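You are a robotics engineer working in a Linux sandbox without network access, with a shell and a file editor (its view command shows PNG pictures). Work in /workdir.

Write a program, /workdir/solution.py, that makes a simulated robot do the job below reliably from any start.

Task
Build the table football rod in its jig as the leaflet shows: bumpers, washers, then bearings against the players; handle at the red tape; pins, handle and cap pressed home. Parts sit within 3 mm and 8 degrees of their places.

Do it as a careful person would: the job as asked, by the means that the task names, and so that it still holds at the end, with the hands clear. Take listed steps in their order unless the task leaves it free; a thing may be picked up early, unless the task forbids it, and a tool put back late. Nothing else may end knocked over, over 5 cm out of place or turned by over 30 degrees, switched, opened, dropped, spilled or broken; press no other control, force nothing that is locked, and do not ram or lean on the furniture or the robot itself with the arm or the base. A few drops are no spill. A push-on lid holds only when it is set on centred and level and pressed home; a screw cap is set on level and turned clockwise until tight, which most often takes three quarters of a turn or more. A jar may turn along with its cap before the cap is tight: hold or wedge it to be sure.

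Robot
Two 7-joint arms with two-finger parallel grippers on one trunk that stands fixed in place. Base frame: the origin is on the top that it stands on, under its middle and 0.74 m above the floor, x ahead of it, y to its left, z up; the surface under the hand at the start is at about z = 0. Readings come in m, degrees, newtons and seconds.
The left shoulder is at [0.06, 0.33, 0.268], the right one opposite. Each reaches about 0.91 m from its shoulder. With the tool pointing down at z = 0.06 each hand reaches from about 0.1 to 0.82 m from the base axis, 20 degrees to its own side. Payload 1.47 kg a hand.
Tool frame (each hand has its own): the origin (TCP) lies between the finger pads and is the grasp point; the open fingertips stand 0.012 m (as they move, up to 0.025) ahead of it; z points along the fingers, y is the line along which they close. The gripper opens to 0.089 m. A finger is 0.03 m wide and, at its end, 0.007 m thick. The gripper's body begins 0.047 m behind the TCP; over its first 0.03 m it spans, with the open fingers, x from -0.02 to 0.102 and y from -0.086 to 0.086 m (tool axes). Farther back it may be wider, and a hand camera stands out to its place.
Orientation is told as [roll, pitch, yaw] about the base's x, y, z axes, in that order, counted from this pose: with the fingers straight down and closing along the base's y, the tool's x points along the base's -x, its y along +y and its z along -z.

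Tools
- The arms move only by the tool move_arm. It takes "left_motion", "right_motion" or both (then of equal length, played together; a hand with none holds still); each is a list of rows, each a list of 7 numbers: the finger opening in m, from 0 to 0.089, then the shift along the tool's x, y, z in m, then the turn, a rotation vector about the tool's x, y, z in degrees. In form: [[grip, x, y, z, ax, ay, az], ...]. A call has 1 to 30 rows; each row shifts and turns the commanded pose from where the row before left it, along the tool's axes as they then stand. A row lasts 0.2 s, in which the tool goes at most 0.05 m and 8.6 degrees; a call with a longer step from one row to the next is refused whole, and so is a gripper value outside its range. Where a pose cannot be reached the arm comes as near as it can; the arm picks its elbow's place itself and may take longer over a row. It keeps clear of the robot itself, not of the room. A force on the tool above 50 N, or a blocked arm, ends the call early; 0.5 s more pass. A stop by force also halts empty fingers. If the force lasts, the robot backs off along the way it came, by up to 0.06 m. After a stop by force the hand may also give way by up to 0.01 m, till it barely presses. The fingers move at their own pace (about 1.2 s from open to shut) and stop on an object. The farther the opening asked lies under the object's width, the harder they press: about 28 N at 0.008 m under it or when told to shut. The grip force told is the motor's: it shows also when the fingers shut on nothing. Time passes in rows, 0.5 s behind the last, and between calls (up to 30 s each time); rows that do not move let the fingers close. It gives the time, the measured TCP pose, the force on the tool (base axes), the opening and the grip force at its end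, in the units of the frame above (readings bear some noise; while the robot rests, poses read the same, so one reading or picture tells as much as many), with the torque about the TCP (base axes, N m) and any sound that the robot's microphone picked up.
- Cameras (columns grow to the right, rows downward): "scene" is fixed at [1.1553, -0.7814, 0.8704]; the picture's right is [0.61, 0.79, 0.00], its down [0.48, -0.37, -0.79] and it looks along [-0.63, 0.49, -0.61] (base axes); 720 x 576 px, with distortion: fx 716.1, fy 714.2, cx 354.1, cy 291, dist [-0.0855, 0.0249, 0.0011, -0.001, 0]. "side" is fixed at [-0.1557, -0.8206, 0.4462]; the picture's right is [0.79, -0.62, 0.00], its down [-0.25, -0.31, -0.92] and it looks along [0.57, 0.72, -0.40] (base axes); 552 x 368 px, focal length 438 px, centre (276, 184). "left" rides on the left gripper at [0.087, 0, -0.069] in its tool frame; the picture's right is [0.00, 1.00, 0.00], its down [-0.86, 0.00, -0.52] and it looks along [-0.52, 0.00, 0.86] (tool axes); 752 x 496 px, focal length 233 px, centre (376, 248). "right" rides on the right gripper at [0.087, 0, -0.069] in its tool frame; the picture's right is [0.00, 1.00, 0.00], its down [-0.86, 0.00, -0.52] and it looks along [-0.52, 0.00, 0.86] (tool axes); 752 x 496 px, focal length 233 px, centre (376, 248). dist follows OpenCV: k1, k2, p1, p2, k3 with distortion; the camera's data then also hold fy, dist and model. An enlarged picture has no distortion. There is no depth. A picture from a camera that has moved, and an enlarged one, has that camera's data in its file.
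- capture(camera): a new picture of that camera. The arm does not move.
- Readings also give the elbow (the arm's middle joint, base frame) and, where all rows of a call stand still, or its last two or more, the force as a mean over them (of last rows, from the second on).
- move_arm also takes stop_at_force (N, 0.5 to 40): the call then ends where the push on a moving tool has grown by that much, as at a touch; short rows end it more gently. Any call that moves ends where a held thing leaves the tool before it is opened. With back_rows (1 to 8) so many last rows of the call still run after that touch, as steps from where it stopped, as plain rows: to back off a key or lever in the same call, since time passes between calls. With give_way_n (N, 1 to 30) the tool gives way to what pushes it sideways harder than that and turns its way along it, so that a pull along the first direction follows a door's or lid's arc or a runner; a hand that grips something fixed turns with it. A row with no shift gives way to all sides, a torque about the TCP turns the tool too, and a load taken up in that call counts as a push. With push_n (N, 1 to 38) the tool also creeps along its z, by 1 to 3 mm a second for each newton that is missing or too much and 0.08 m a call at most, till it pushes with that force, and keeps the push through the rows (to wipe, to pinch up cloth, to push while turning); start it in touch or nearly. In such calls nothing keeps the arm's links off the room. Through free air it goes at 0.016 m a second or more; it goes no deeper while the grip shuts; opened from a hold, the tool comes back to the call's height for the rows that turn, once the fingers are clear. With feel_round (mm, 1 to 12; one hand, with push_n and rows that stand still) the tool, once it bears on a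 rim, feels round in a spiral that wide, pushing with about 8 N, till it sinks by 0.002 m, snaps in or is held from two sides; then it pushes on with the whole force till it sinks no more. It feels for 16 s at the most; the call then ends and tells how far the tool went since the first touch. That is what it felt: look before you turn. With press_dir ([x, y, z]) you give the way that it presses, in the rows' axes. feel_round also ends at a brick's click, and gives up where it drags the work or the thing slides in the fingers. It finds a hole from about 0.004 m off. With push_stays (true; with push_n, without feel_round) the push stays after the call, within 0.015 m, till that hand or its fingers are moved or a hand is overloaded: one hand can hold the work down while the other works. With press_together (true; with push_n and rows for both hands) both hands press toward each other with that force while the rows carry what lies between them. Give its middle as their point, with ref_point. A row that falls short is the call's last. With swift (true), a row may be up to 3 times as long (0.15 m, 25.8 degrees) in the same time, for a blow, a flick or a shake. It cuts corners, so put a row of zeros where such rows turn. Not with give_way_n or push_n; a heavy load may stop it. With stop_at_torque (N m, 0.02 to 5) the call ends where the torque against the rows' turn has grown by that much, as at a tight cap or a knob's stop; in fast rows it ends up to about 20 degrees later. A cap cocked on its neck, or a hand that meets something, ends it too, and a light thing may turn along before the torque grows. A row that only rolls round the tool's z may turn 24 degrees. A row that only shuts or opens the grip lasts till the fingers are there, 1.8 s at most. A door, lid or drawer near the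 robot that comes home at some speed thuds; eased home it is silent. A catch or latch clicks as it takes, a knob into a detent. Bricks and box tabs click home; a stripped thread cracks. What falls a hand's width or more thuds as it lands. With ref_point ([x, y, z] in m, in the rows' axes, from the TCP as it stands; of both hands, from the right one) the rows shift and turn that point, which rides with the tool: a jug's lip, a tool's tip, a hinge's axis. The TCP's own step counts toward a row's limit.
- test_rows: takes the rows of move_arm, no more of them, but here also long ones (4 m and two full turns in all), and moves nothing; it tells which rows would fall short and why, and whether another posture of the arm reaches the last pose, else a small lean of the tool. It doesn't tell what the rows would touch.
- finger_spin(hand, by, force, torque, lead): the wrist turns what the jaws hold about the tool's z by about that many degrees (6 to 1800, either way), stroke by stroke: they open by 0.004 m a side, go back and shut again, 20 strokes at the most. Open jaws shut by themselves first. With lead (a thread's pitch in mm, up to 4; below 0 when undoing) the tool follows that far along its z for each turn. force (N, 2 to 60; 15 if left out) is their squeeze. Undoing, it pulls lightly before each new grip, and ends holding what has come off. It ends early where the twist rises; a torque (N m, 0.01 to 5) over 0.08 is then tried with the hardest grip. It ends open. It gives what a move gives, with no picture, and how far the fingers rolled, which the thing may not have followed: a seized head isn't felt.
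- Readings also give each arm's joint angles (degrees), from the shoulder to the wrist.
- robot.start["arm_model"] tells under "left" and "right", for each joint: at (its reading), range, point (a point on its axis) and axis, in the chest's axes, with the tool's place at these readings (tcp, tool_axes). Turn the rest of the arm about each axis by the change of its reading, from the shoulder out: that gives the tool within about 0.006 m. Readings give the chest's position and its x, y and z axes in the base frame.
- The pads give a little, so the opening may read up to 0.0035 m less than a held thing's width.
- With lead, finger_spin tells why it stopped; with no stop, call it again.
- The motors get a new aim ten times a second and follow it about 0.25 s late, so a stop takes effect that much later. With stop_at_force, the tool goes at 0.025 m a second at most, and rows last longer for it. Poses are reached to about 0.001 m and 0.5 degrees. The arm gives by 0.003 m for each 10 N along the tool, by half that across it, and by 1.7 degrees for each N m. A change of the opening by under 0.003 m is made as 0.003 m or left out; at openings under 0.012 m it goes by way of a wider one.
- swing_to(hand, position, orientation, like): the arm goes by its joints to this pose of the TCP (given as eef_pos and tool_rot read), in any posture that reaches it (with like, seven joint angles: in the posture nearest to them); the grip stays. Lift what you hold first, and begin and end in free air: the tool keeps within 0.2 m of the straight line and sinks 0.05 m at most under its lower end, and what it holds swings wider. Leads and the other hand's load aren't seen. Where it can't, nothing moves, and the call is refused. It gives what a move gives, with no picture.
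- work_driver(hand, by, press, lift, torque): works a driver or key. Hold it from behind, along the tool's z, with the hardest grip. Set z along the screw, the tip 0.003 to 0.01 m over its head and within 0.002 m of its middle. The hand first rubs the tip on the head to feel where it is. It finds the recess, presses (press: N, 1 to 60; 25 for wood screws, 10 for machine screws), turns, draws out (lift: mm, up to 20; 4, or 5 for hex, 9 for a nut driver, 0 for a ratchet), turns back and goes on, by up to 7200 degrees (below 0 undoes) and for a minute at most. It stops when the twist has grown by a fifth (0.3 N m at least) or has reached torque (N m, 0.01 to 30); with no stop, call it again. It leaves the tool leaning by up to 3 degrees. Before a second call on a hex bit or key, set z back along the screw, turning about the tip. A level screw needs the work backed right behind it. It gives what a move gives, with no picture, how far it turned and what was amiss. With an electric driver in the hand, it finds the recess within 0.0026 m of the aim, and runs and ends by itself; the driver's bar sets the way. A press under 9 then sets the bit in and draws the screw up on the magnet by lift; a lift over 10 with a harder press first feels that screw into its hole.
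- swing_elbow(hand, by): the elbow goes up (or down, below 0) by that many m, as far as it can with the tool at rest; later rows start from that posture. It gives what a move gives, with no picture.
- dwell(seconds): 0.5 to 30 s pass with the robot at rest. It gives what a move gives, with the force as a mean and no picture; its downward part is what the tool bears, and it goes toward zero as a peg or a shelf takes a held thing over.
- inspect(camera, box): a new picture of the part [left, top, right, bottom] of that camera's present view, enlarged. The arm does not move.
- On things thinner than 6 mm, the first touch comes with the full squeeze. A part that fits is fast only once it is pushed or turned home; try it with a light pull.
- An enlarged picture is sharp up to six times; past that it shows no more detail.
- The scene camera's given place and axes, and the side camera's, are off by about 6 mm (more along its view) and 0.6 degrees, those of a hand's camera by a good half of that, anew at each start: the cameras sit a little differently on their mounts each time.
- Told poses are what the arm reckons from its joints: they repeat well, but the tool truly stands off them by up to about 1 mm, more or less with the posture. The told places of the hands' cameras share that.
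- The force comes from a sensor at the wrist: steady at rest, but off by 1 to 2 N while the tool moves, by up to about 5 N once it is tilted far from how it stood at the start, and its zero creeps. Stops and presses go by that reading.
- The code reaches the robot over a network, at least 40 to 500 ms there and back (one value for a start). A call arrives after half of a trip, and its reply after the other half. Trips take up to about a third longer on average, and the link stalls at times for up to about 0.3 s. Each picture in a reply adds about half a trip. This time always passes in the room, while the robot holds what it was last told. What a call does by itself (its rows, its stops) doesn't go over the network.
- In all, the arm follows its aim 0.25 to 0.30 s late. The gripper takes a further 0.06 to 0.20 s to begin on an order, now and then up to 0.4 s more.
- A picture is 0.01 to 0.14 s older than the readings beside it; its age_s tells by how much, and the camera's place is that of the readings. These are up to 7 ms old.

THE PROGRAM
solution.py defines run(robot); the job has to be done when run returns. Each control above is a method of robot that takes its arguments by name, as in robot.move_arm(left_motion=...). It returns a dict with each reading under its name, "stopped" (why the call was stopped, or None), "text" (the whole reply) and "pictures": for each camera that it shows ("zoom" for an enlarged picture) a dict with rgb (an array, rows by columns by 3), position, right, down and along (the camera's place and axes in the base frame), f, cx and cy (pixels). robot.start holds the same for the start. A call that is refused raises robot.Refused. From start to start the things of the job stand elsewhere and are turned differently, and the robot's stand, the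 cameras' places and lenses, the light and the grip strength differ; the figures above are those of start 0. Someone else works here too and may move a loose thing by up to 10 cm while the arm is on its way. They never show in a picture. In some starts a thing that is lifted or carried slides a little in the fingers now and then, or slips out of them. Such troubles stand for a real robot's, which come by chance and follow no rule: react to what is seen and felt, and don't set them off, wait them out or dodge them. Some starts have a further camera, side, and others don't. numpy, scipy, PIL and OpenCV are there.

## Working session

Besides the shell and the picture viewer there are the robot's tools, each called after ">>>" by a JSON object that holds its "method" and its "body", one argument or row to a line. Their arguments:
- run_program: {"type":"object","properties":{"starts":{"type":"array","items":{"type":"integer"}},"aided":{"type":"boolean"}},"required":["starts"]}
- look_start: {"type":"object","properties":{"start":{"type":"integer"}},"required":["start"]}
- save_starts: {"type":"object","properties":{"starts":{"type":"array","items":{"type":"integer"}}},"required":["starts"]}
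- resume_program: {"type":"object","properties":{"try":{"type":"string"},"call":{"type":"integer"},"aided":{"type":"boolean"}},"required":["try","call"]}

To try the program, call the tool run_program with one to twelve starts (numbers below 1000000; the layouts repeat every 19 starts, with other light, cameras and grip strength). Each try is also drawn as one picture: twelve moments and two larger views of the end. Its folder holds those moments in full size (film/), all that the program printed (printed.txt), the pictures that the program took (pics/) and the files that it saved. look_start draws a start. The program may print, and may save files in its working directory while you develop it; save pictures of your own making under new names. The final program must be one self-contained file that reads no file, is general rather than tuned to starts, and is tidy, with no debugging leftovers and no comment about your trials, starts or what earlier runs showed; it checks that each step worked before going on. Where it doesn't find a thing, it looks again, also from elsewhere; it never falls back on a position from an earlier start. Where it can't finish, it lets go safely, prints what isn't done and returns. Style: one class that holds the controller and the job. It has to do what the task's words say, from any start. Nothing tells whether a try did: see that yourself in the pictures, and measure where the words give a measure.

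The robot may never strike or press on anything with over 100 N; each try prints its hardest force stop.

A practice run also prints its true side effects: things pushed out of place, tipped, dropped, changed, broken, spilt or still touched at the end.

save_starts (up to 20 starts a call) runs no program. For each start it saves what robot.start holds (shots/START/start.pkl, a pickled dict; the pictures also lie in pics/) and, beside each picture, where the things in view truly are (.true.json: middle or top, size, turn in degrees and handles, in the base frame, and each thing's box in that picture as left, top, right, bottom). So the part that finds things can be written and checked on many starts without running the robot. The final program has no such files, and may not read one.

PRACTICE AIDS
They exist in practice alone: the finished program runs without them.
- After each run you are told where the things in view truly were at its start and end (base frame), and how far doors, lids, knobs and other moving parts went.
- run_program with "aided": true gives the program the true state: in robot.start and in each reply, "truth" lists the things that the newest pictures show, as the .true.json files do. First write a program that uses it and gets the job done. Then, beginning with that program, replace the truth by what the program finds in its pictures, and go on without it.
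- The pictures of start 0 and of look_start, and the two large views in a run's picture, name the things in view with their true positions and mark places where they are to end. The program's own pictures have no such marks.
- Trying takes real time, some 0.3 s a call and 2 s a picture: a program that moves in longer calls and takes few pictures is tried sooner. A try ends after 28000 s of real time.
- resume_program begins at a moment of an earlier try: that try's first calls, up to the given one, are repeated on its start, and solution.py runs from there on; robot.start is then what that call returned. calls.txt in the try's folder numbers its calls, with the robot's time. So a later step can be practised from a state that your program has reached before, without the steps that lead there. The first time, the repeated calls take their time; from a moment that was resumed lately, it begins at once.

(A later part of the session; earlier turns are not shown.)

```bash
cd /workdir && cat src/d_vision.py
```

```text
    def survey(self, stands=STANDS):
        """Pictures of the whole work top, taken by both hands from high up."""
        views = []
        for ahead, aside, pitch in stands:
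            for hand in sorted(HANDS, key=lambda hand: SIDE[hand] * spot(self.pose(hand))[1]):
                self.travel(hand, frame([ahead, SIDE[hand] * aside, 0.30], attitude(180.0, pitch)))
            views += [self.enlarge(hand, [left, 0, left + 440, 290]) for hand in HANDS for left in (0, 312)]
        return views

    def screw_views(self, hand):
        """Pictures of the jig's screws from all round."""
        jig, views = self.all_of("jig")[0], []
        self.park(OTHER[hand])
        for along, yaw, slant, distance in ((0, 180, 0, 0.22), (1, 90, 25, 0.2), (-1, 90, -10, 0.2),
                                            (0, 180, 30, 0.27), (-1, 270, 25, 0.2), (1, 270, -10, 0.2)):
            point = placed(jig.pose, SCREWS.mean(0) + Y * along * SCREWS[:, 1].max())
            self.travel(hand, self.viewpoint(hand, point, distance, yaw, slant))
            views.append(self.snap(hand, point, 0.15 if along else 0.22))
        return views

    def calibrate(self, views):
        """Finds the jig's place, how each camera sits on its hand and how far each arm is off."""
        jig, seen = self.all_of("jig")[0], []
        for view in views:
            for screw in SCREWS:
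                pose = jig.pose @ frame(screw)
                if in_view(view, spot(pose), 25.0):
                    pose = search(view, "screw", [pose], 0.012)[0]
                    pose, mark = fit([view], "screw", pose, (3, 3, 0, 0, 0, 0), reach=0.002)
                    if mark > FAIR:
                        seen.append((view, screw, project(view, spot(pose))))
        if min(sum(view.hand == hand for view, _, _ in seen) for hand in HANDS) < 6:
            raise Trouble("the jig's screws were not seen")
        sigma = np.array([0.02, 0.02, 0, 0, 0, 0.03] + ([0.0035] * 3 + [0.007] * 3 + [0.0006, 0.0006, 0.001]) * 2)

        def unpack(values):
            jig_error, *errors = np.split(values * sigma, [6, 15])
            return (jig.pose @ twist(jig_error), {hand: twist(error[:6]) for hand, error in zip(HANDS, errors)},
                    {hand: error[6:] for hand, error in zip(HANDS, errors)})

        def misses(values):
            pose, mount_error, bias = unpack(values)
            rows = [values]
            for view, screw, pixel in seen:
                local = placed(inverse(view.pose @ mount_error[view.hand]), placed(pose, screw) + bias[view.hand])
                rows.append((local[:2] - (pixel - view.centre) * local[2] / view.f) / 0.0003)
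            return np.concatenate(rows)

        values = least_squares(misses, np.zeros(len(sigma)), loss="soft_l1", f_scale=2.0).x
        values = least_squares(misses, values, loss="cauchy", f_scale=2.5).x
        jig.pose, self.mount_error, self.bias = unpack(values)
        self.aim = {hand: shifted(self.aim[hand], -self.bias[hand]) for hand in HANDS}

    # ------------------------------------------------------------------ finding things

    def all_of(self, kind):
        return [thing for thing in self.things if thing.kind == kind]

    def scenery(self, point, reach, skip=()):
        """The known pieces round a point."""
        return [(pose, part) for pose, part in self.pieces(skip) if np.linalg.norm(gap_to(pose, part, point)) < reach]

    def ground(self, point):
        """The height of the board or of the table under a point."""
        boards = [(thing.pose, DRAWINGS[thing.kind][0]) for thing in self.all_of("jig") + self.all_of("tray")]
        return max([0.0] + [part.high[2] for pose, part in boards if not gap_to(pose, part, point)[:2].any()])

    def resting(self, kind, pose):
        """The pose after a lying pin's shank has sunk onto the table or onto the edge of a board."""
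        if kind != "pin" or upright(pose):
            return pose
        level, lengths = frame(spot(pose), level_axes(pose)), np.linspace(0.008, 0.032, 9)
        rises = [self.ground(point) + 0.002 - spot(pose)[2] for point in placed(level, np.outer(lengths, X))]
        return level @ frame(axes=turn(Y, -np.degrees(np.arctan2(rises, lengths)).max()))

    def turnings(self, kind, pose, point, turns):
        return [self.resting(kind, trial) for trial in turned_about(pose, point, np.array(turns))]

    def taken(self, point, kind, skip):
        """Whether a patch at this point belongs to a thing that is known already."""
        skip = list(skip) + ([] if kind in FIXTURES else self.all_of("jig") + self.all_of("tray"))
        skip += self.all_of("rod") if kind == "rest" else []
        return any(np.linalg.norm(gap_to(pose, part, [*point[:2], placed(pose, (part.low + part.high) / 2)[2]])) < 0.002
                   for pose, part in self.walls + self.pieces(skip))

    def has_room(self, kind, pose, skip):
        """Whether a part could lie so without being inside another thing."""
        skip = list(skip) + (self.all_of("tray") if kind in IN_TRAY else [])
        return self.clearance(corners_of(kind, pose)[None], 0.0, skip)[0] > -0.0025

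    def match(self, views, kind, lie, place, skip=()):
        """Fits a thing that lies so to the patch at a place. Returns its pose and a mark."""
        span, step, reach = SWEEPS.get(kind, (180.0, 12.0, 0.0075))
        corners = corners_of(kind)
        lying = shifted(lie, -placed(lie, np.array(KIT[kind].patch) * MM) * [1, 1, 0])
        foot = frame([*place[:2], 0.0 if kind in FIXTURES else self.ground(place)])
        scenery = self.scenery(spot(foot @ lying), np.linalg.norm(corners, axis=1).max() + 0.05, skip)

        def merit(view):
            steepness = unit(spot(view.pose) - place)[2]
            return in_view(view, place, 15.0) * (0.1 + in_view(view, placed(foot @ lying, corners)).mean()) * steepness

        stands = {}
        for view in sorted(filter(merit, views), key=merit, reverse=True):
            stands.setdefault(tuple(spot(view.pose).round(2)), view)
        views = list(stands.values())[:3]
        views = [view for view in views if merit(view) > 0.6 * merit(views[0])]
        best = foot @ lying, 0.0
        for view in views[:2]:
            pose = search(view, kind, self.turnings(kind, foot @ lying, place, np.arange(-span, span, step)), reach, scenery)[0]
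            turns = self.turnings(kind, pose, placed(pose, np.array(KIT[kind].patch) * MM), (0.0, -0.4 * step, 0.4 * step))
            pose = search(view, kind, turns, max(0.0045, reach / 5), scenery)[0]
            spread = (reach / 2 / MM, reach / 2 / MM, 0, 0, 0, step / 2)
            result = fit([view] if kind == "jig" else views, kind, pose, spread, scenery, reach=max(0.003, reach / 4))
            best = max(best, result, key=lambda result: result[1])
            if not FAIR / 3 < best[1] < KIT[kind].sure:
                break
        return best

    def detect(self, views, kind, lie, count, skip=()):
        """Marks and poses for up to so many things of a kind that lie so in the views, besides the known ones."""
        entry = KIT[kind]
        height = placed(lie, np.array(entry.patch) * MM)[2] + (0.003 if kind in IN_TRAY else 0.0)
        size = 1.8 * DRAWINGS[kind][0].high[1:] if upright(lie) else np.array(entry.size) * MM
        places = [placed(tray.pose, [x * MM, y * MM, height + 0.003]) for tray in self.all_of("tray")
                  for nest, x, y, _, _ in NESTS if nest == kind]
        places += list(patches(views, entry.colours, size, height, self.table))
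        peaks = (place for place in places if not self.taken(place, kind, skip))
        found = []
        for _, place in zip(range(4 + 6 * count), peaks):
            pose, mark = self.match(views, kind, lie, place, skip)
            if mark > entry.sure / 2 and (kind in FIXTURES or self.has_room(kind, pose, skip)):
                found = sorted(found + [(mark, pose)], key=lambda result: -result[0])
                found = [(mark, pose) for index, (mark, pose) in enumerate(found) if not any(
                    np.linalg.norm(spot(pose) - spot(other)) < max(size) for _, other in found[:index])]
            if sum(mark > entry.sure for mark, _ in found) >= count:
                break
        return found[:count]

    def note(self, views, kinds):
        """Adds the things of these kinds that the views show and that are not known yet."""
        for kind in kinds:
            known = len(self.all_of(kind))
            if known < KIT[kind].count:
                for number, (mark, pose) in enumerate(self.detect(views, kind, LIES[kind], KIT[kind].count - known), known + 1):
                    self.things.append(SimpleNamespace(name=f"{kind} {number}", kind=kind, pose=LIES[kind], fitted=False,
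                                                       doubtful=mark < KIT[kind].sure and kind in GRIPS))
                    self.update(self.things[-1], pose)

    def overlook(self, point, distance, span, yaws=YAWS, slants=SLANTS):
        """A picture from above a point, in a list that is empty where no hand gets there."""
        hand = self.visit(point, distance, yaws, slants)
        return [self.snap(hand, point, span)] if hand else []

    def sweep(self):
        """Closer pictures of the whole work top, piece by piece."""
        return [view for index, aside in enumerate(np.arange(-0.54, 0.55, 0.18))
                for ahead in (0.16, 0.36, 0.54)[::1 if index % 2 else -1]
                for view in self.overlook(np.array([ahead, aside, 0.0]), 0.26, 0.3)]

    def take_stock(self):
        """Finds the jig, calibrates the cameras on it, and finds everything else."""
        views = self.survey()
        self.table = table_top(views)
        self.note(views, ["jig"])
        if not self.things:
            views += self.survey(OTHER_STANDS)
            self.note(views, ["jig"])
        if not self.things:
            raise Trouble("the jig was not found")
        self.calibrate([view for hand in HANDS for view in self.screw_views(hand)])
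        for view in views:
            view.pose = shifted(view.pose @ self.mount_error[view.hand], -self.bias[view.hand])
        self.note(views, KIT)
        for look in (lambda: self.survey(OTHER_STANDS), self.sweep):
            if self.missing():
                self.note(look(), KIT)
        if self.missing():
            raise Trouble("not found: " + ", ".join(self.missing()))
        for thing in self.things:
            if thing.doubtful:
                self.find_again(thing)

    def missing(self):
        return [kind for kind in KIT if kind not in ("pin block", "rest", "dish") and len(self.all_of(kind)) < KIT[kind].count]

    def find_again(self, thing):
        """Looks for a thing that is not where it was, nearby and then all over, and checks finds from close by."""
        kind, last, refuted = thing.kind, spot(thing.pose) * [1, 1, 0], []
        lies = [LIES[kind]] + ([UPENDED[kind]] if kind in UPENDED else [])
        thing.fitted = False
        for look in (lambda: self.overlook(last, 0.28, 0.34), self.survey, lambda: self.survey(OTHER_STANDS), self.sweep):
            views = look()
            finds = [find for lie in lies for find in self.detect(views, kind, lie, 1 + len(refuted), [thing])]
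            for _, pose in sorted(finds, key=lambda find: -find[0])[:3 + len(refuted)]:
                place = placed(pose, np.array(KIT[kind].patch) * MM)
                if all(np.linalg.norm(place - other) > 0.02 for other in refuted):
                    close = self.overlook(place, 0.19, 2 * extent(kind)[1] + 0.06)
                    pose, mark = max((self.match(close, kind, lie, place, [thing]) for lie in lies), key=lambda find: find[1])
                    if mark > 0.75 * KIT[kind].sure:
                        self.update(thing, pose)
                        return
                    refuted.append(place)
        raise Trouble(f"the {kind} was not found again")

    def update(self, thing, pose):
        """A round part looks alike from both ends, so it is taken to point about as before, or down."""
        if thing.kind in IN_TRAY and axis(pose, 0) @ (axis(thing.pose, 0) - 0.3 * Z) < 0:
            pose = pose @ END_FOR_END
        thing.pose = pose

    # ------------------------------------------------------------------ close looks

    def in_the_way(self, thing):
        """The pieces round a thing and in the hands, which may hide it or lie behind it."""
        middle, radius = extent(thing.kind)
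        return self.scenery(placed(thing.pose, middle), radius + 0.04, [thing]) + [
            (self.held_pose(hand), part) for hand in HANDS if self.held[hand] for part in DRAWINGS[self.held[hand][0].kind]]

    def measure(self, view, thing, spread, turns=(0.0,), reach=0.009):
        """Corrects a thing's pose by a close view. Returns False if it is not about where it should be."""
        middle, scenery = placed(thing.pose, extent(thing.kind)[0]), self.in_the_way(thing)
        axes = np.eye(3) if upright(thing.pose) else level_axes(thing.pose)
        plane = axes[:, 0], axes[:, 1] * (spread[1] >= spread[0] / 2)
        found = search(view, thing.kind, self.turnings(thing.kind, thing.pose, middle, turns), reach, scenery, plane)[0]
        pose, mark = max((fit([view], thing.kind, pose, spread, scenery, axes, 0.002) for pose in (thing.pose, found)),
                         key=lambda result: result[1])
        if mark > 0.6 * KIT[thing.kind].sure:
            thing.pose = pose
        return mark > 0.6 * KIT[thing.kind].sure

    def look_at(self, hand, thing, spread, turns=(0.0,), reach=0.009):
        middle, radius = extent(thing.kind)
        return self.measure(self.snap(hand, placed(thing.pose, middle), 2 * radius + 0.035), thing, spread, turns, reach)

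    def confirm(self, hand, thing, spread, reach=0.009):
        """Whether a thing is about where it should be, seen from here or else from elsewhere. If not, it is sought."""
        if hand and self.look_at(hand, thing, spread, reach=reach):
            return True
        for slant in (0.0, 30.0):
            hand = self.visit(spot(thing.pose), 0.19, slants=(slant,))
            if hand and self.look_at(hand, thing, spread, reach=reach):
                return True
        self.find_again(thing)
        return False

    def look_in_hand(self, hand, toward=None):
        """Measures how the held thing sits in the fingers. Returns the view, which may take in a point too,
        or None if the thing has slid too far to be measured."""
        thing, tool, pose = self.held[hand][0], self.pose(hand), self.held_pose(hand)
        middle, radius = extent(thing.kind)
        middle = placed(pose, middle)
        toward = middle if toward is None else toward
        view = self.snap(hand, (middle + toward) / 2, 2 * radius + 0.025 + np.linalg.norm(toward - middle) / 2)
        scenery = self.scenery(middle, radius + 0.1)
        pinch = placed(tool, Z * (tip_reach(self.width(hand)) - 0.005))
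        firm = fit([view], thing.kind, pose, (1.2, 0.3, 1.2, 0.3, 1.5, 0.7), scenery, tool[:3, :3], 0.002)
        pivots = float(not upright(pose))
        turns = np.unique(np.array([0.0, -7.0, 7.0, -14.0, 14.0, -24.0, 24.0]) * pivots)
        slid = search(view, thing.kind, turned_about(pose, pinch, turns, axis(tool, 1)), 0.009, scenery, (Z, np.zeros(3)))[0]
        slid = fit([view], thing.kind, slid, (2, 0.3, 3 * pivots, 0.3, 6 * pivots, 1), scenery, tool[:3, :3], 0.003)
        shown = [mark * len(outline(view, thing.kind, pose, scenery).points) for pose, mark in (firm, slid)]
        found, mark = slid if slid[1] > firm[1] + 0.08 and shown[1] > shown[0] else firm
        if mark < (FAIR if thing.kind == "pin" else 1.75 * FAIR):
            return None
        self.held[hand] = thing, inverse(found) @ tool
        return view if np.linalg.norm(placed(found @ inverse(pose), pinch) - pinch) < 0.0045 else None
```

>>> {"method": "resume_program", "body": {
  "try": "054_start229",
  "call": 63
}}

```text
start 229: the program ran to its end; ended at 457 s after 345 calls; force stops 0; side effects: none; picture: runs/055_start229/film.png
truly, at the start (base frame, m): football player middle [0.438, 0.199, 0.013], turned -93.0 degrees; player chest middle [0.303, 0.251, 0.007], turned 52.0 degrees; football player middle [0.43, 0.268, 0.013], turned -97.0 degrees; player chest middle [0.119, -0.03, 0.007], turned -13.0 degrees; football player middle [0.413, 0.335, 0.013], turned 90.0 degrees; player chest middle [0.449, -0.074, 0.007], turned -114.0 degrees; player rod middle [0.188, -0.07, 0.022], turned 90.0 degrees; rod bumper middle [0.405, -0.27, 0.019], turned 90.0 degrees; rod bumper middle [0.473, -0.27, 0.019], turned 90.0 degrees; rod washer middle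 [0.405, -0.318, 0.021], turned 90.0 degrees; rod washer middle [0.473, -0.318, 0.021], turned 90.0 degrees; rod bearing middle [0.405, -0.366, 0.025], turned -126.0 degrees; rod bearing middle [0.473, -0.366, 0.025], turned -126.0 degrees; end cap middle [0.473, -0.439, 0.017], turned -90.0 degrees; push pin middle [0.402, -0.01, 0.004], turned 129.0 degrees; push pin middle [0.222, -0.249, 0.004], turned -77.0 degrees
truly, at the end (base frame, m): football player middle [0.438, 0.199, 0.013], turned -93.0 degrees; player chest middle [0.303, 0.251, 0.007], turned 52.0 degrees; football player middle [0.43, 0.268, 0.013], turned -97.0 degrees; player chest middle [0.119, -0.03, 0.007], turned -13.0 degrees; football player middle [0.413, 0.335, 0.013], turned 90.0 degrees; player chest middle [0.449, -0.074, 0.007], turned -114.0 degrees; player rod middle [0.188, -0.07, 0.022], turned 90.0 degrees; rod bumper middle [0.405, -0.27, 0.019], turned 90.0 degrees; rod bumper middle [0.473, -0.27, 0.019], turned 90.0 degrees; rod washer middle [0.405, -0.318, 0.021], turned 90.0 degrees; rod washer middle [0.473, -0.318, 0.021], turned 90.0 degrees; rod bearing middle [0.405, -0.366, 0.025], turned -126.0 degrees; rod bearing middle [0.473, -0.366, 0.025], turned -126.0 degrees; end cap middle [0.473, -0.439, 0.017], turned -90.0 degrees; push pin middle [0.417, -0.008, 0.005], turned 12.0 degrees; push pin middle [0.222, -0.249, 0.004], turned -77.0 degrees
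['90/0:True w8.7', '90/0:True w8.4', '90/19:True w8.7', '90/-19:True w8.7', '90/30:True w8.7', '-', '90/42:False w28.4', '-', '79/19:True w8.7', '112/19:True w8.7', '68/-10:True w8.7', '90/10:True w8.7']
```

```bash
cd /workdir && cat src/c_motion.py
```

```text
class Trouble(Exception):
    """The job cannot go on. Its argument says why."""


class Lost(Exception):
    """A thing has left the fingers. Its argument is that thing."""


class Blocked(Exception):
    """An arm did not get to where it was sent."""


class RodBuilder:
    """Drives the robot and does the job. Lengths are in m, angles in degrees, forces in N."""

    def __init__(self, robot):
        self.robot = robot
        self.state = robot.start
        self.arms = robot.start["arm_model"]
        self.chest = np.array(robot.start["chest position"])
        self.bias = {hand: np.zeros(3) for hand in HANDS}
        self.aim = {hand: self.pose(hand) for hand in HANDS}
        self.opening = {hand: min(MAX_OPENING, self.width(hand)) for hand in HANDS}
        self.shoulder = {hand: self.chest + self.arms[hand]["point"][0] for hand in HANDS}
        self.mount, self.lens = {}, {}
        for hand in HANDS:
            picture = robot.start["pictures"][hand]
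            tool = frame(spot(self.pose(hand)), np.array(self.arms[hand]["tool_axes"]).T)
            self.mount[hand] = inverse(tool) @ told_pose(picture)
            self.lens[hand] = picture["f"], np.array([picture["cx"], picture["cy"]]), picture["rgb"].shape[1::-1]
        self.mount_error = {hand: np.eye(4) for hand in HANDS}
        self.things = []
        self.table = None
        self.held = {hand: None for hand in HANDS}
        self.snaps = 0
        self.setbacks = []
        self.walls = [(frame(self.chest * [1, 1, 0]), block("grey", 45, 45, (0, 600)))]
        self.walls += [(frame(self.shoulder[hand] * [1, 1, 0], turn(Z, yaw)), block("white", half, half, (0, top)))
                       for hand in HANDS for yaw in (0.0, 30.0, 60.0) for half, top in ((45, 330), (52, 12))]

    # ------------------------------------------------------------------ readings

    def read(self, reply):
        self.state = reply
        self.snaps += sum(line.count("snap") for line in reply["text"].splitlines() if line.startswith("heard"))

    def pose(self, hand):
        roll, pitch, yaw = self.state[hand + "_tool_rot"]
        return frame(self.state[hand + "_eef_pos"] - self.bias[hand], attitude(yaw, pitch, roll))

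    def joints(self, hand):
        return np.array(self.state[hand + "_joint angles"], float)

    def width(self, hand):
        return self.state[hand + "_grip_width"]

    def force(self, hand):
        return np.array(self.state[hand + "_contact_force"])

    def held_pose(self, hand):
        return self.pose(hand) @ inverse(self.held[hand][1])

    def mind_hold(self):
        """Fingers that reach the opening asked for hold nothing."""
        for hand in HANDS:
            if self.held[hand] and self.width(hand) < self.opening[hand] + 0.0007:
                thing = self.held[hand][0]
                thing.pose, self.held[hand] = self.held_pose(hand), None
                raise Lost(thing)

    # ------------------------------------------------------------------ kinematics and clearance

    def chain(self, hand, angles):
        """The tool's poses, and each joint's point and axis, for rows of joint angles."""
        arm = self.arms[hand]
        pose = frame(np.tile(self.chest, (len(angles), 1)))
        points, spins = [], []
        for point, spin, change in zip(arm["point"], arm["axis"], (angles - arm["at"]).T):
            points.append(placed(pose, [point])[:, 0])
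            spins.append(pose[:, :3, :3] @ unit(spin))
            swing = turn(spin, change)
            pose = pose @ frame(point - swing @ point, swing)
        tool = Rotation.from_matrix(np.array(arm["tool_axes"]).T).as_matrix()
        return pose @ frame(arm["tcp"], tool), np.stack(points, 1), np.stack(spins, 1)

    def postures(self, hand, poses, seeds=None):
        """Joint angles with the elbow up for tool poses, and the degrees left to the nearest stop."""
        if seeds is None:
            seeds = np.tile([0.0, 0.0, 0.0, 125.0, 0.0, 55.0, 0.0], (len(poses), 1))
            wrist = spot(poses) - 0.2 * axis(poses, 2) - self.shoulder[hand]
            seeds[:, 0] = heading(wrist) * self.arms[hand]["axis"][0][2]
            tool, _, spins = self.chain(hand, seeds)
            across = np.einsum("ni,ni->n", np.cross(axis(tool, 1), axis(poses, 1)), spins[:, 6])
            seeds[:, 6] = np.degrees(np.arctan2(across, np.einsum("ni,ni->n", axis(tool, 1), axis(poses, 1))))
        angles = np.array(seeds, float)
        low, high = np.array(self.arms[hand]["range"]).T
        for _ in range(30):
            tool, points, spins = self.chain(hand, angles)
            tilt = Rotation.from_matrix(poses[:, :3, :3] @ tool[:, :3, :3].swapaxes(1, 2)).as_rotvec()
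            error = np.hstack([spot(poses) - spot(tool), 0.3 * tilt])
            lever = np.concatenate([np.cross(spins, spot(tool)[:, None] - points), 0.3 * spins], 2)
            solver = lever @ np.linalg.inv(lever.swapaxes(1, 2) @ lever + 1e-4 * np.eye(6))
            wish = np.radians(angles) * [0, 0, -0.5, 0, 0, 0, 0]
            rest = error - np.einsum("nji,nj->ni", lever, wish)
            step = wish + np.einsum("nji,ni->nj", solver, rest)
            angles += np.degrees(step / np.maximum(1.0, np.abs(step).max(1, keepdims=True) / 0.4))
            angles[:, 6] = wrap(angles[:, 6])
            angles[:, :6] = np.clip(angles[:, :6], low[:6], high[:6])
        spare = np.minimum(angles - low, high - angles)
        spare[:, 3] = np.minimum(spare[:, 3], angles[:, 3] - 25.0)
        return angles, np.where(np.linalg.norm(error, axis=1) < 0.002, spare.min(1), -90.0)

    def pieces(self, skip=()):
        """The pieces of all known things that no hand holds, each with its thing's pose."""
        skip = [thing.name for thing in skip] + [held[0].name for held in self.held.values() if held]
        return [(thing.pose, part) for thing in self.things if thing.name not in skip for part in DRAWINGS[thing.kind]]

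    def clearance(self, clouds, room, skip=(), enough=0.03):
        """How much more than its room each cloud of points keeps from the things in the room."""
        least = np.full(len(clouds), enough)
        reach = enough + np.max(room)
        low, high = clouds.min(1) - reach, clouds.max(1) + reach
        for pose, part in self.walls + self.pieces(skip):
            middle, half = placed(pose, (part.low + part.high) / 2), (part.high - part.low) / 2
            extent = np.abs(pose[:3, :3]) @ half
            near = ((middle + extent > low) & (middle - extent < high)).all(1)
            if part.solid and near.any():
                local = (clouds[near] - spot(pose)) @ pose[:3, :3]
                outside = np.maximum(part.low - local, local - part.high)
                distance = np.sqrt((np.maximum(outside, 0.0) ** 2).sum(2)) + np.minimum(outside.max(2), 0.0)
                if len(part.planes) == 5:
                    distance = np.maximum(distance, (local @ part.planes[:, :3].T + part.planes[:, 3]).max(2))
                least[near] = np.minimum(least[near], (distance - room).min(1))
        return least

    def arm_clearance(self, hand, angles, opening, skip=(), load=()):
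        """The same for the forearm, the hand and points that the hand carries, with the table and the parked arm."""
        tool, points, spins = self.chain(hand, angles)
        local, room = hand_cloud(opening)
        local = np.concatenate([local, np.reshape(load, (-1, 3))])
        room = np.concatenate([room, np.zeros(len(load))])
        elbow, wrist, flange = points[:, 3], points[:, 5], spot(tool) - 0.24 * axis(tool, 2)
        links = [elbow + (wrist - elbow) * share for share in np.linspace(0.3, 1.0, 7)]
        links += [flange, flange + 0.05 * axis(tool, 2), flange + 0.09 * axis(tool, 2)]
        clouds = np.concatenate([placed(tool, local), np.stack(links, 1)], 1)
        room = np.concatenate([room, np.full(len(links), 0.058)])
        over_table = (clouds[:, :, 2] - room)[:, room > 0].min(1)
        aside = clouds - self.shoulder[OTHER[hand]]
        aside -= np.maximum(aside[..., 2:], 0.0) * [-0.3, SIDE[hand] * 0.67, 0.0]
        from_other = (np.linalg.norm(aside[..., :2], axis=2) - room).min(1) - ARM_ROOM
        return np.min([self.clearance(clouds, room, skip), over_table, from_other], 0)

    def rate(self, hand, poses, opening, skip=(), ample=0.006):
        """Marks tool poses, with the way down to them, from 1 (roomy and well in reach) to below 0 (not possible)."""
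        angles, spare = self.postures(hand, poses)
        marks = np.minimum((spare - 4.0) / 14.0, 1.0)
        able = marks > 0
        if able.any():
            free, (cloud, room) = self.arm_clearance(hand, angles[able], opening, skip), hand_cloud(opening)
            for rise in DESCENT:
                clouds = placed(poses[able][free > 0], cloud) + Z * rise
                free[free > 0] = np.minimum(free[free > 0], self.clearance(clouds, room, skip, ample))
            free = np.minimum(free / ample, 1.0)
            marks[able] = np.minimum(marks[able], free) * 0.8 + 0.1 * (marks[able] + free) * (free > 0)
        for pose, share in (setback[1:] for setback in self.setbacks if setback[0] == hand):
            alike = (np.linalg.norm((spot(poses) - spot(pose)) * [1, 1, 0.4], axis=1) < 0.035) & (
                (poses[:, :3, :3] * pose[:3, :3]).sum((1, 2)) > 2.9)
            marks[alike & (marks > 0)] *= share
        return marks

    # ------------------------------------------------------------------ moves

    def rows(self, hand, goal, step, least=1):
        """Rows that lead from the present aim to a pose along a straight line."""
        change = inverse(self.aim[hand]) @ goal
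        spin = Rotation.from_matrix(change[:3, :3]).as_rotvec(degrees=True)
        count = int(np.ceil(max(least, np.linalg.norm(spot(change)) / step, np.linalg.norm(spin) / 8.0)))
        shifts = Rotation.from_rotvec(-np.outer(np.arange(count) / count, spin), degrees=True).apply(spot(change)) / count
        return [[self.opening[hand], *map(float, shift), *map(float, spin / count)] for shift in shifts]

    def still(self, hand, count=1):
        return [[self.opening[hand]] + [0.0] * 6] * count

    def play(self, motions, **options):
        """Plays the rows of one or both hands. Returns False if they did not run to their end."""
        length = max(len(rows) for rows in motions.values())
        motions = {hand: rows + self.still(hand, length - len(rows)) for hand, rows in motions.items()}
        for start in range(0, length, 30):
            part = {hand: rows[start:start + 30] for hand, rows in motions.items()}
            self.read(self.robot.move_arm(**{hand + "_motion": rows for hand, rows in part.items()}, **options))
            cut = bool(self.state["stopped"]) or "out of reach" in self.state["text"]
            missed = []
            for hand, rows in part.items():
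                before = after = self.aim[hand]
                for row in rows:
                    after = after @ twist([*row[1:4], *np.radians(row[4:])])
                way = spot(after) - spot(before)
                if f"{hand} hand out of reach" in self.state["text"] and apart(after, self.pose(hand), 0.003, 3.0):
                    missed.append((hand, after, 0.0))
                if cut and "on the row's line" in self.state["text"] and np.linalg.norm(way) > 1e-6:
                    after = shifted(before, unit(way) * ((spot(self.pose(hand)) - spot(before)) @ unit(way)))
                elif cut or "push_n" in options or "give_way_n" in options:
                    after = self.pose(hand)
                slack = 0.004 + 3 * GIVE * np.linalg.norm(self.force(hand))
                self.aim[hand] = after if np.linalg.norm(spot(after) - spot(self.pose(hand))) < slack else self.pose(hand)
            self.mind_hold()
            if missed:
                self.setbacks += missed
                raise Blocked("a pose is out of reach")
            if cut:
                return False
        return True

    def move_all(self, poses, step=0.02, rest=0, **options):
        """Moves one hand or both to their poses, so that they arrive together."""
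        count = max(len(self.rows(hand, pose, step)) for hand, pose in poses.items())
        return self.play({hand: self.rows(hand, pose, step, count) + self.still(hand, rest) for hand, pose in poses.items()},
                         **options)

    def move(self, hand, pose, step=0.04, **options):
        return self.move_all({hand: pose}, step, **options)

    def shift(self, hand, offset, **options):
        return self.move(hand, shifted(self.aim[hand], offset), **options)

    def shift_both(self, offset, **options):
        return self.move_all({hand: shifted(self.aim[hand], offset) for hand in HANDS}, **options)

    def press(self, goals, ways, force, snaps=1):
        """Pushes tools on along their ways in short steps, in line with their goals and keeping pace with each
        other, till all bear the force or so many snaps are heard. Eases off, and returns how short they stayed."""
        zero, snaps = {hand: self.force(hand) for hand in goals}, self.snaps + snaps
        for _ in range(50):
            errors = {hand: spot(goal) - spot(self.pose(hand)) for hand, goal in goals.items()}
            short = {hand: errors[hand] @ ways[hand] for hand in goals}
            felt = {hand: self.force(hand) - zero[hand] for hand in goals}
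            least = min(-felt[hand] @ ways[hand] for hand in goals)
            if least > force - 1.0 or self.snaps >= snaps or np.mean(list(short.values())) < -0.006:
                break
            steps = {hand: 0.75 * GIVE * (ways[hand] * min(force + 1.0, least + 5.0) + felt[hand])
                     + 0.5 * (errors[hand] - ways[hand] * short[hand]) for hand in goals}
            if not self.move_all({hand: shifted(self.aim[hand], steps[hand]) for hand in goals}):
                break
        self.move_all({hand: shifted(self.pose(hand), -ways[hand] * 0.003) for hand in goals}, step=0.0005)
        self.move_all({hand: shifted(self.aim[hand], -ways[hand] * 0.007) for hand in goals}, step=0.004)
        return short

    def settle(self, hand, pose, within=0.0005):
        """Moves to a pose and takes out what the joints' friction leaves of the way."""
        self.move(hand, pose, step=0.02, rest=1)
        for _ in range(6):
            error = spot(pose) - spot(self.pose(hand))
            if np.linalg.norm(error) < within or np.linalg.norm(error) > 0.004:
                break
            self.shift(hand, error * 0.5)

    def set_grip(self, hand, opening):
        self.opening[hand] = float(np.clip(opening, 0.0, MAX_OPENING))
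        self.play({hand: self.still(hand)})

    def grip_both(self, opening):
        self.opening = {hand: opening for hand in HANDS}
        self.play({hand: self.still(hand) for hand in HANDS})

    def swing(self, hand, pose, angles):
        roll, pitch, yaw = Rotation.from_matrix(pose[:3, :3] @ np.diag([-1.0, 1.0, -1.0])).as_euler("xyz", degrees=True)
        try:
            self.read(self.robot.swing_to(hand=hand, position=(spot(pose) + self.bias[hand]).tolist(),
                                          orientation=[roll, pitch, yaw], like=angles.tolist()))
        except self.robot.Refused:
            return self.move(hand, pose)
        self.aim[hand] = self.pose(hand) if self.state["stopped"] else pose
        self.mind_hold()
        return not self.state["stopped"]

    def route(self, hand, goal):
        """Postures that lead to a goal posture with the arm and its load clear of the room."""
        ends = np.array([self.joints(hand), goal])
        poses = self.chain(hand, ends)[0]
        load = ()
        if self.held[hand]:
            thing, grasp = self.held[hand]
            load = placed(inverse(grasp), np.concatenate([lattice(part.low, part.high, 0.03)
                                                          for part in DRAWINGS[thing.kind] if part.solid]))
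        wanted = min(0.02, self.arm_clearance(hand, ends, self.opening[hand], load=load).min() - 0.002)
        best = -np.inf, None
        for rise, hub in ((0, 0), (0, 0.12), (0.04, 0), (0.04, 0.16), (0.1, 0), (0.08, 0.22), (0.15, 0.3)):
            stops = list(ends)
            if rise:
                raised, spare = self.postures(hand, shifted(poses, Z * rise), ends)
                stops[1:1] = list(raised[spare > 0])
            if hub:
                middle = ends.mean(0)[None]
                pose = self.chain(hand, middle)[0]
                outward = (spot(pose)[0] - self.shoulder[hand]) * [1, 1, 0]
                pose[0, :3, 3] += unit(outward) * (np.clip(np.linalg.norm(outward), 0.27, 0.42) - np.linalg.norm(outward))
                pose[0, 2, 3] = max(hub, spot(poses)[:, 2].mean())
                middle, spare = self.postures(hand, pose, middle)
                stops[len(stops) // 2:len(stops) // 2] = list(middle[spare > 0])
            way = np.concatenate([np.linspace(a, b, 3 + int(np.abs(b - a).max() / 4)) for a, b in zip(stops, stops[1:])])
            free = self.arm_clearance(hand, way, self.opening[hand], load=load).min()
            if free > best[0]:
                best = free, stops
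            if free >= wanted:
                break
        return best[1]

    def travel(self, hand, pose):
        """Goes through free air to a pose, by the joints, in hops that stay near a checked path."""
        stops = self.route(hand, self.postures(hand, pose[None])[0][0])
        hops = []
        for first, last in zip(stops, stops[1:]):
            count = int(np.ceil(np.max(np.abs(last - first) / [50, 50, 50, 60, 90, 90, 170])))
            hops += list(np.linspace(first, last, max(count, 1) + 1)[1:])
        try:
            for angles, via in zip(hops, [*self.chain(hand, np.array(hops))[0][:-1], pose]):
                if not self.swing(hand, via, angles):
                    raise Blocked("an arm was stopped on its way")
        except Blocked:
            self.setbacks.append((hand, pose, 0.0))
            raise
        self.play({hand: self.still(hand)})

    def park(self, hand):
        pose = frame(self.shoulder[hand] * [1, 1, 0] + [0.12, SIDE[hand] * 0.27, 0.27], attitude(180 + SIDE[hand] * 60))
        if apart(self.pose(hand), pose, 0.02, 10.0):
            self.travel(hand, pose)

    # ------------------------------------------------------------------ cameras

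    def camera(self, hand, pose=None):
        """The whole view that the hand's camera has with the tool at a pose, without a picture."""
        f, centre, size = self.lens[hand]
        pose = self.pose(hand) if pose is None else pose
        return SimpleNamespace(f=f, centre=centre - 0.5, size=np.array(size, float),
                               pose=pose @ self.mount[hand] @ self.mount_error[hand])

    def enlarge(self, hand, box):
        picture = self.robot.inspect(camera=hand, box=[int(round(edge)) for edge in box])["pictures"]["zoom"]
        pose = shifted(told_pose(picture) @ self.mount_error[hand], -self.bias[hand])
        return make_view(picture, pose, [(self.pose(hand), part) for part in finger_pieces(self.width(hand))], hand)

    def snap(self, hand, point, span):
        """An enlarged picture of a region, span wide, round a point."""
        camera = self.camera(hand)
        depth = max((point - spot(camera.pose)) @ axis(camera.pose, 2), 0.03)
        half = np.minimum(max(40.0, camera.f * span / depth / 2), camera.size / 2)
        middle = np.clip(project(camera, point), half, camera.size - half)
        return self.enlarge(hand, [*(middle - half), *(middle + half)])

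    def viewpoint(self, hand, point, distance, yaw, slant=0.0):
        """Tool poses whose camera sees a point from this far, slant degrees off the plumb line."""
        axes = attitude(yaw, 12.0 - slant)
        line = axes @ turn(Y, -12.0) @ Z
        return frame(point - line * distance - axes @ spot(self.mount[hand]), axes)

    def visit(self, point, distance, yaws=YAWS, slants=SLANTS):
        """Brings the camera of the hand that suits best over a point; from other sides or from farther off
        only where it must. Returns that hand, or None."""
        stands = [(distance, yaw, slant, 0.1 * rank) for rank, slant in enumerate(slants) for yaw in yaws]
        stands += [(distance + more, yaw, slant, 0.6 + 2.0 * more + slant / 300)
                   for more, slant, yaw in product((0.0, 0.07), SLANTS, YAWS)]
        options = []
        for hand in HANDS:
            poses = np.array([self.viewpoint(hand, point, *stand[:3]) for stand in stands])
            effort = np.abs(self.postures(hand, poses)[0] - self.joints(hand)).max(1) / 1000
            marks = self.rate(hand, poses, self.opening[hand], ample=0.02)
            options += [(mark - cost - stand[3], hand, pose)
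                        for mark, cost, stand, pose in zip(marks, effort, stands, poses) if mark > 0]
        if not options:
            return None
        _, hand, pose = max(options, key=lambda option: option[0])
        self.park(OTHER[hand])
        try:
            self.travel(hand, pose)
        except Blocked:
            return self.visit(point, distance, yaws, slants)
        return hand
```

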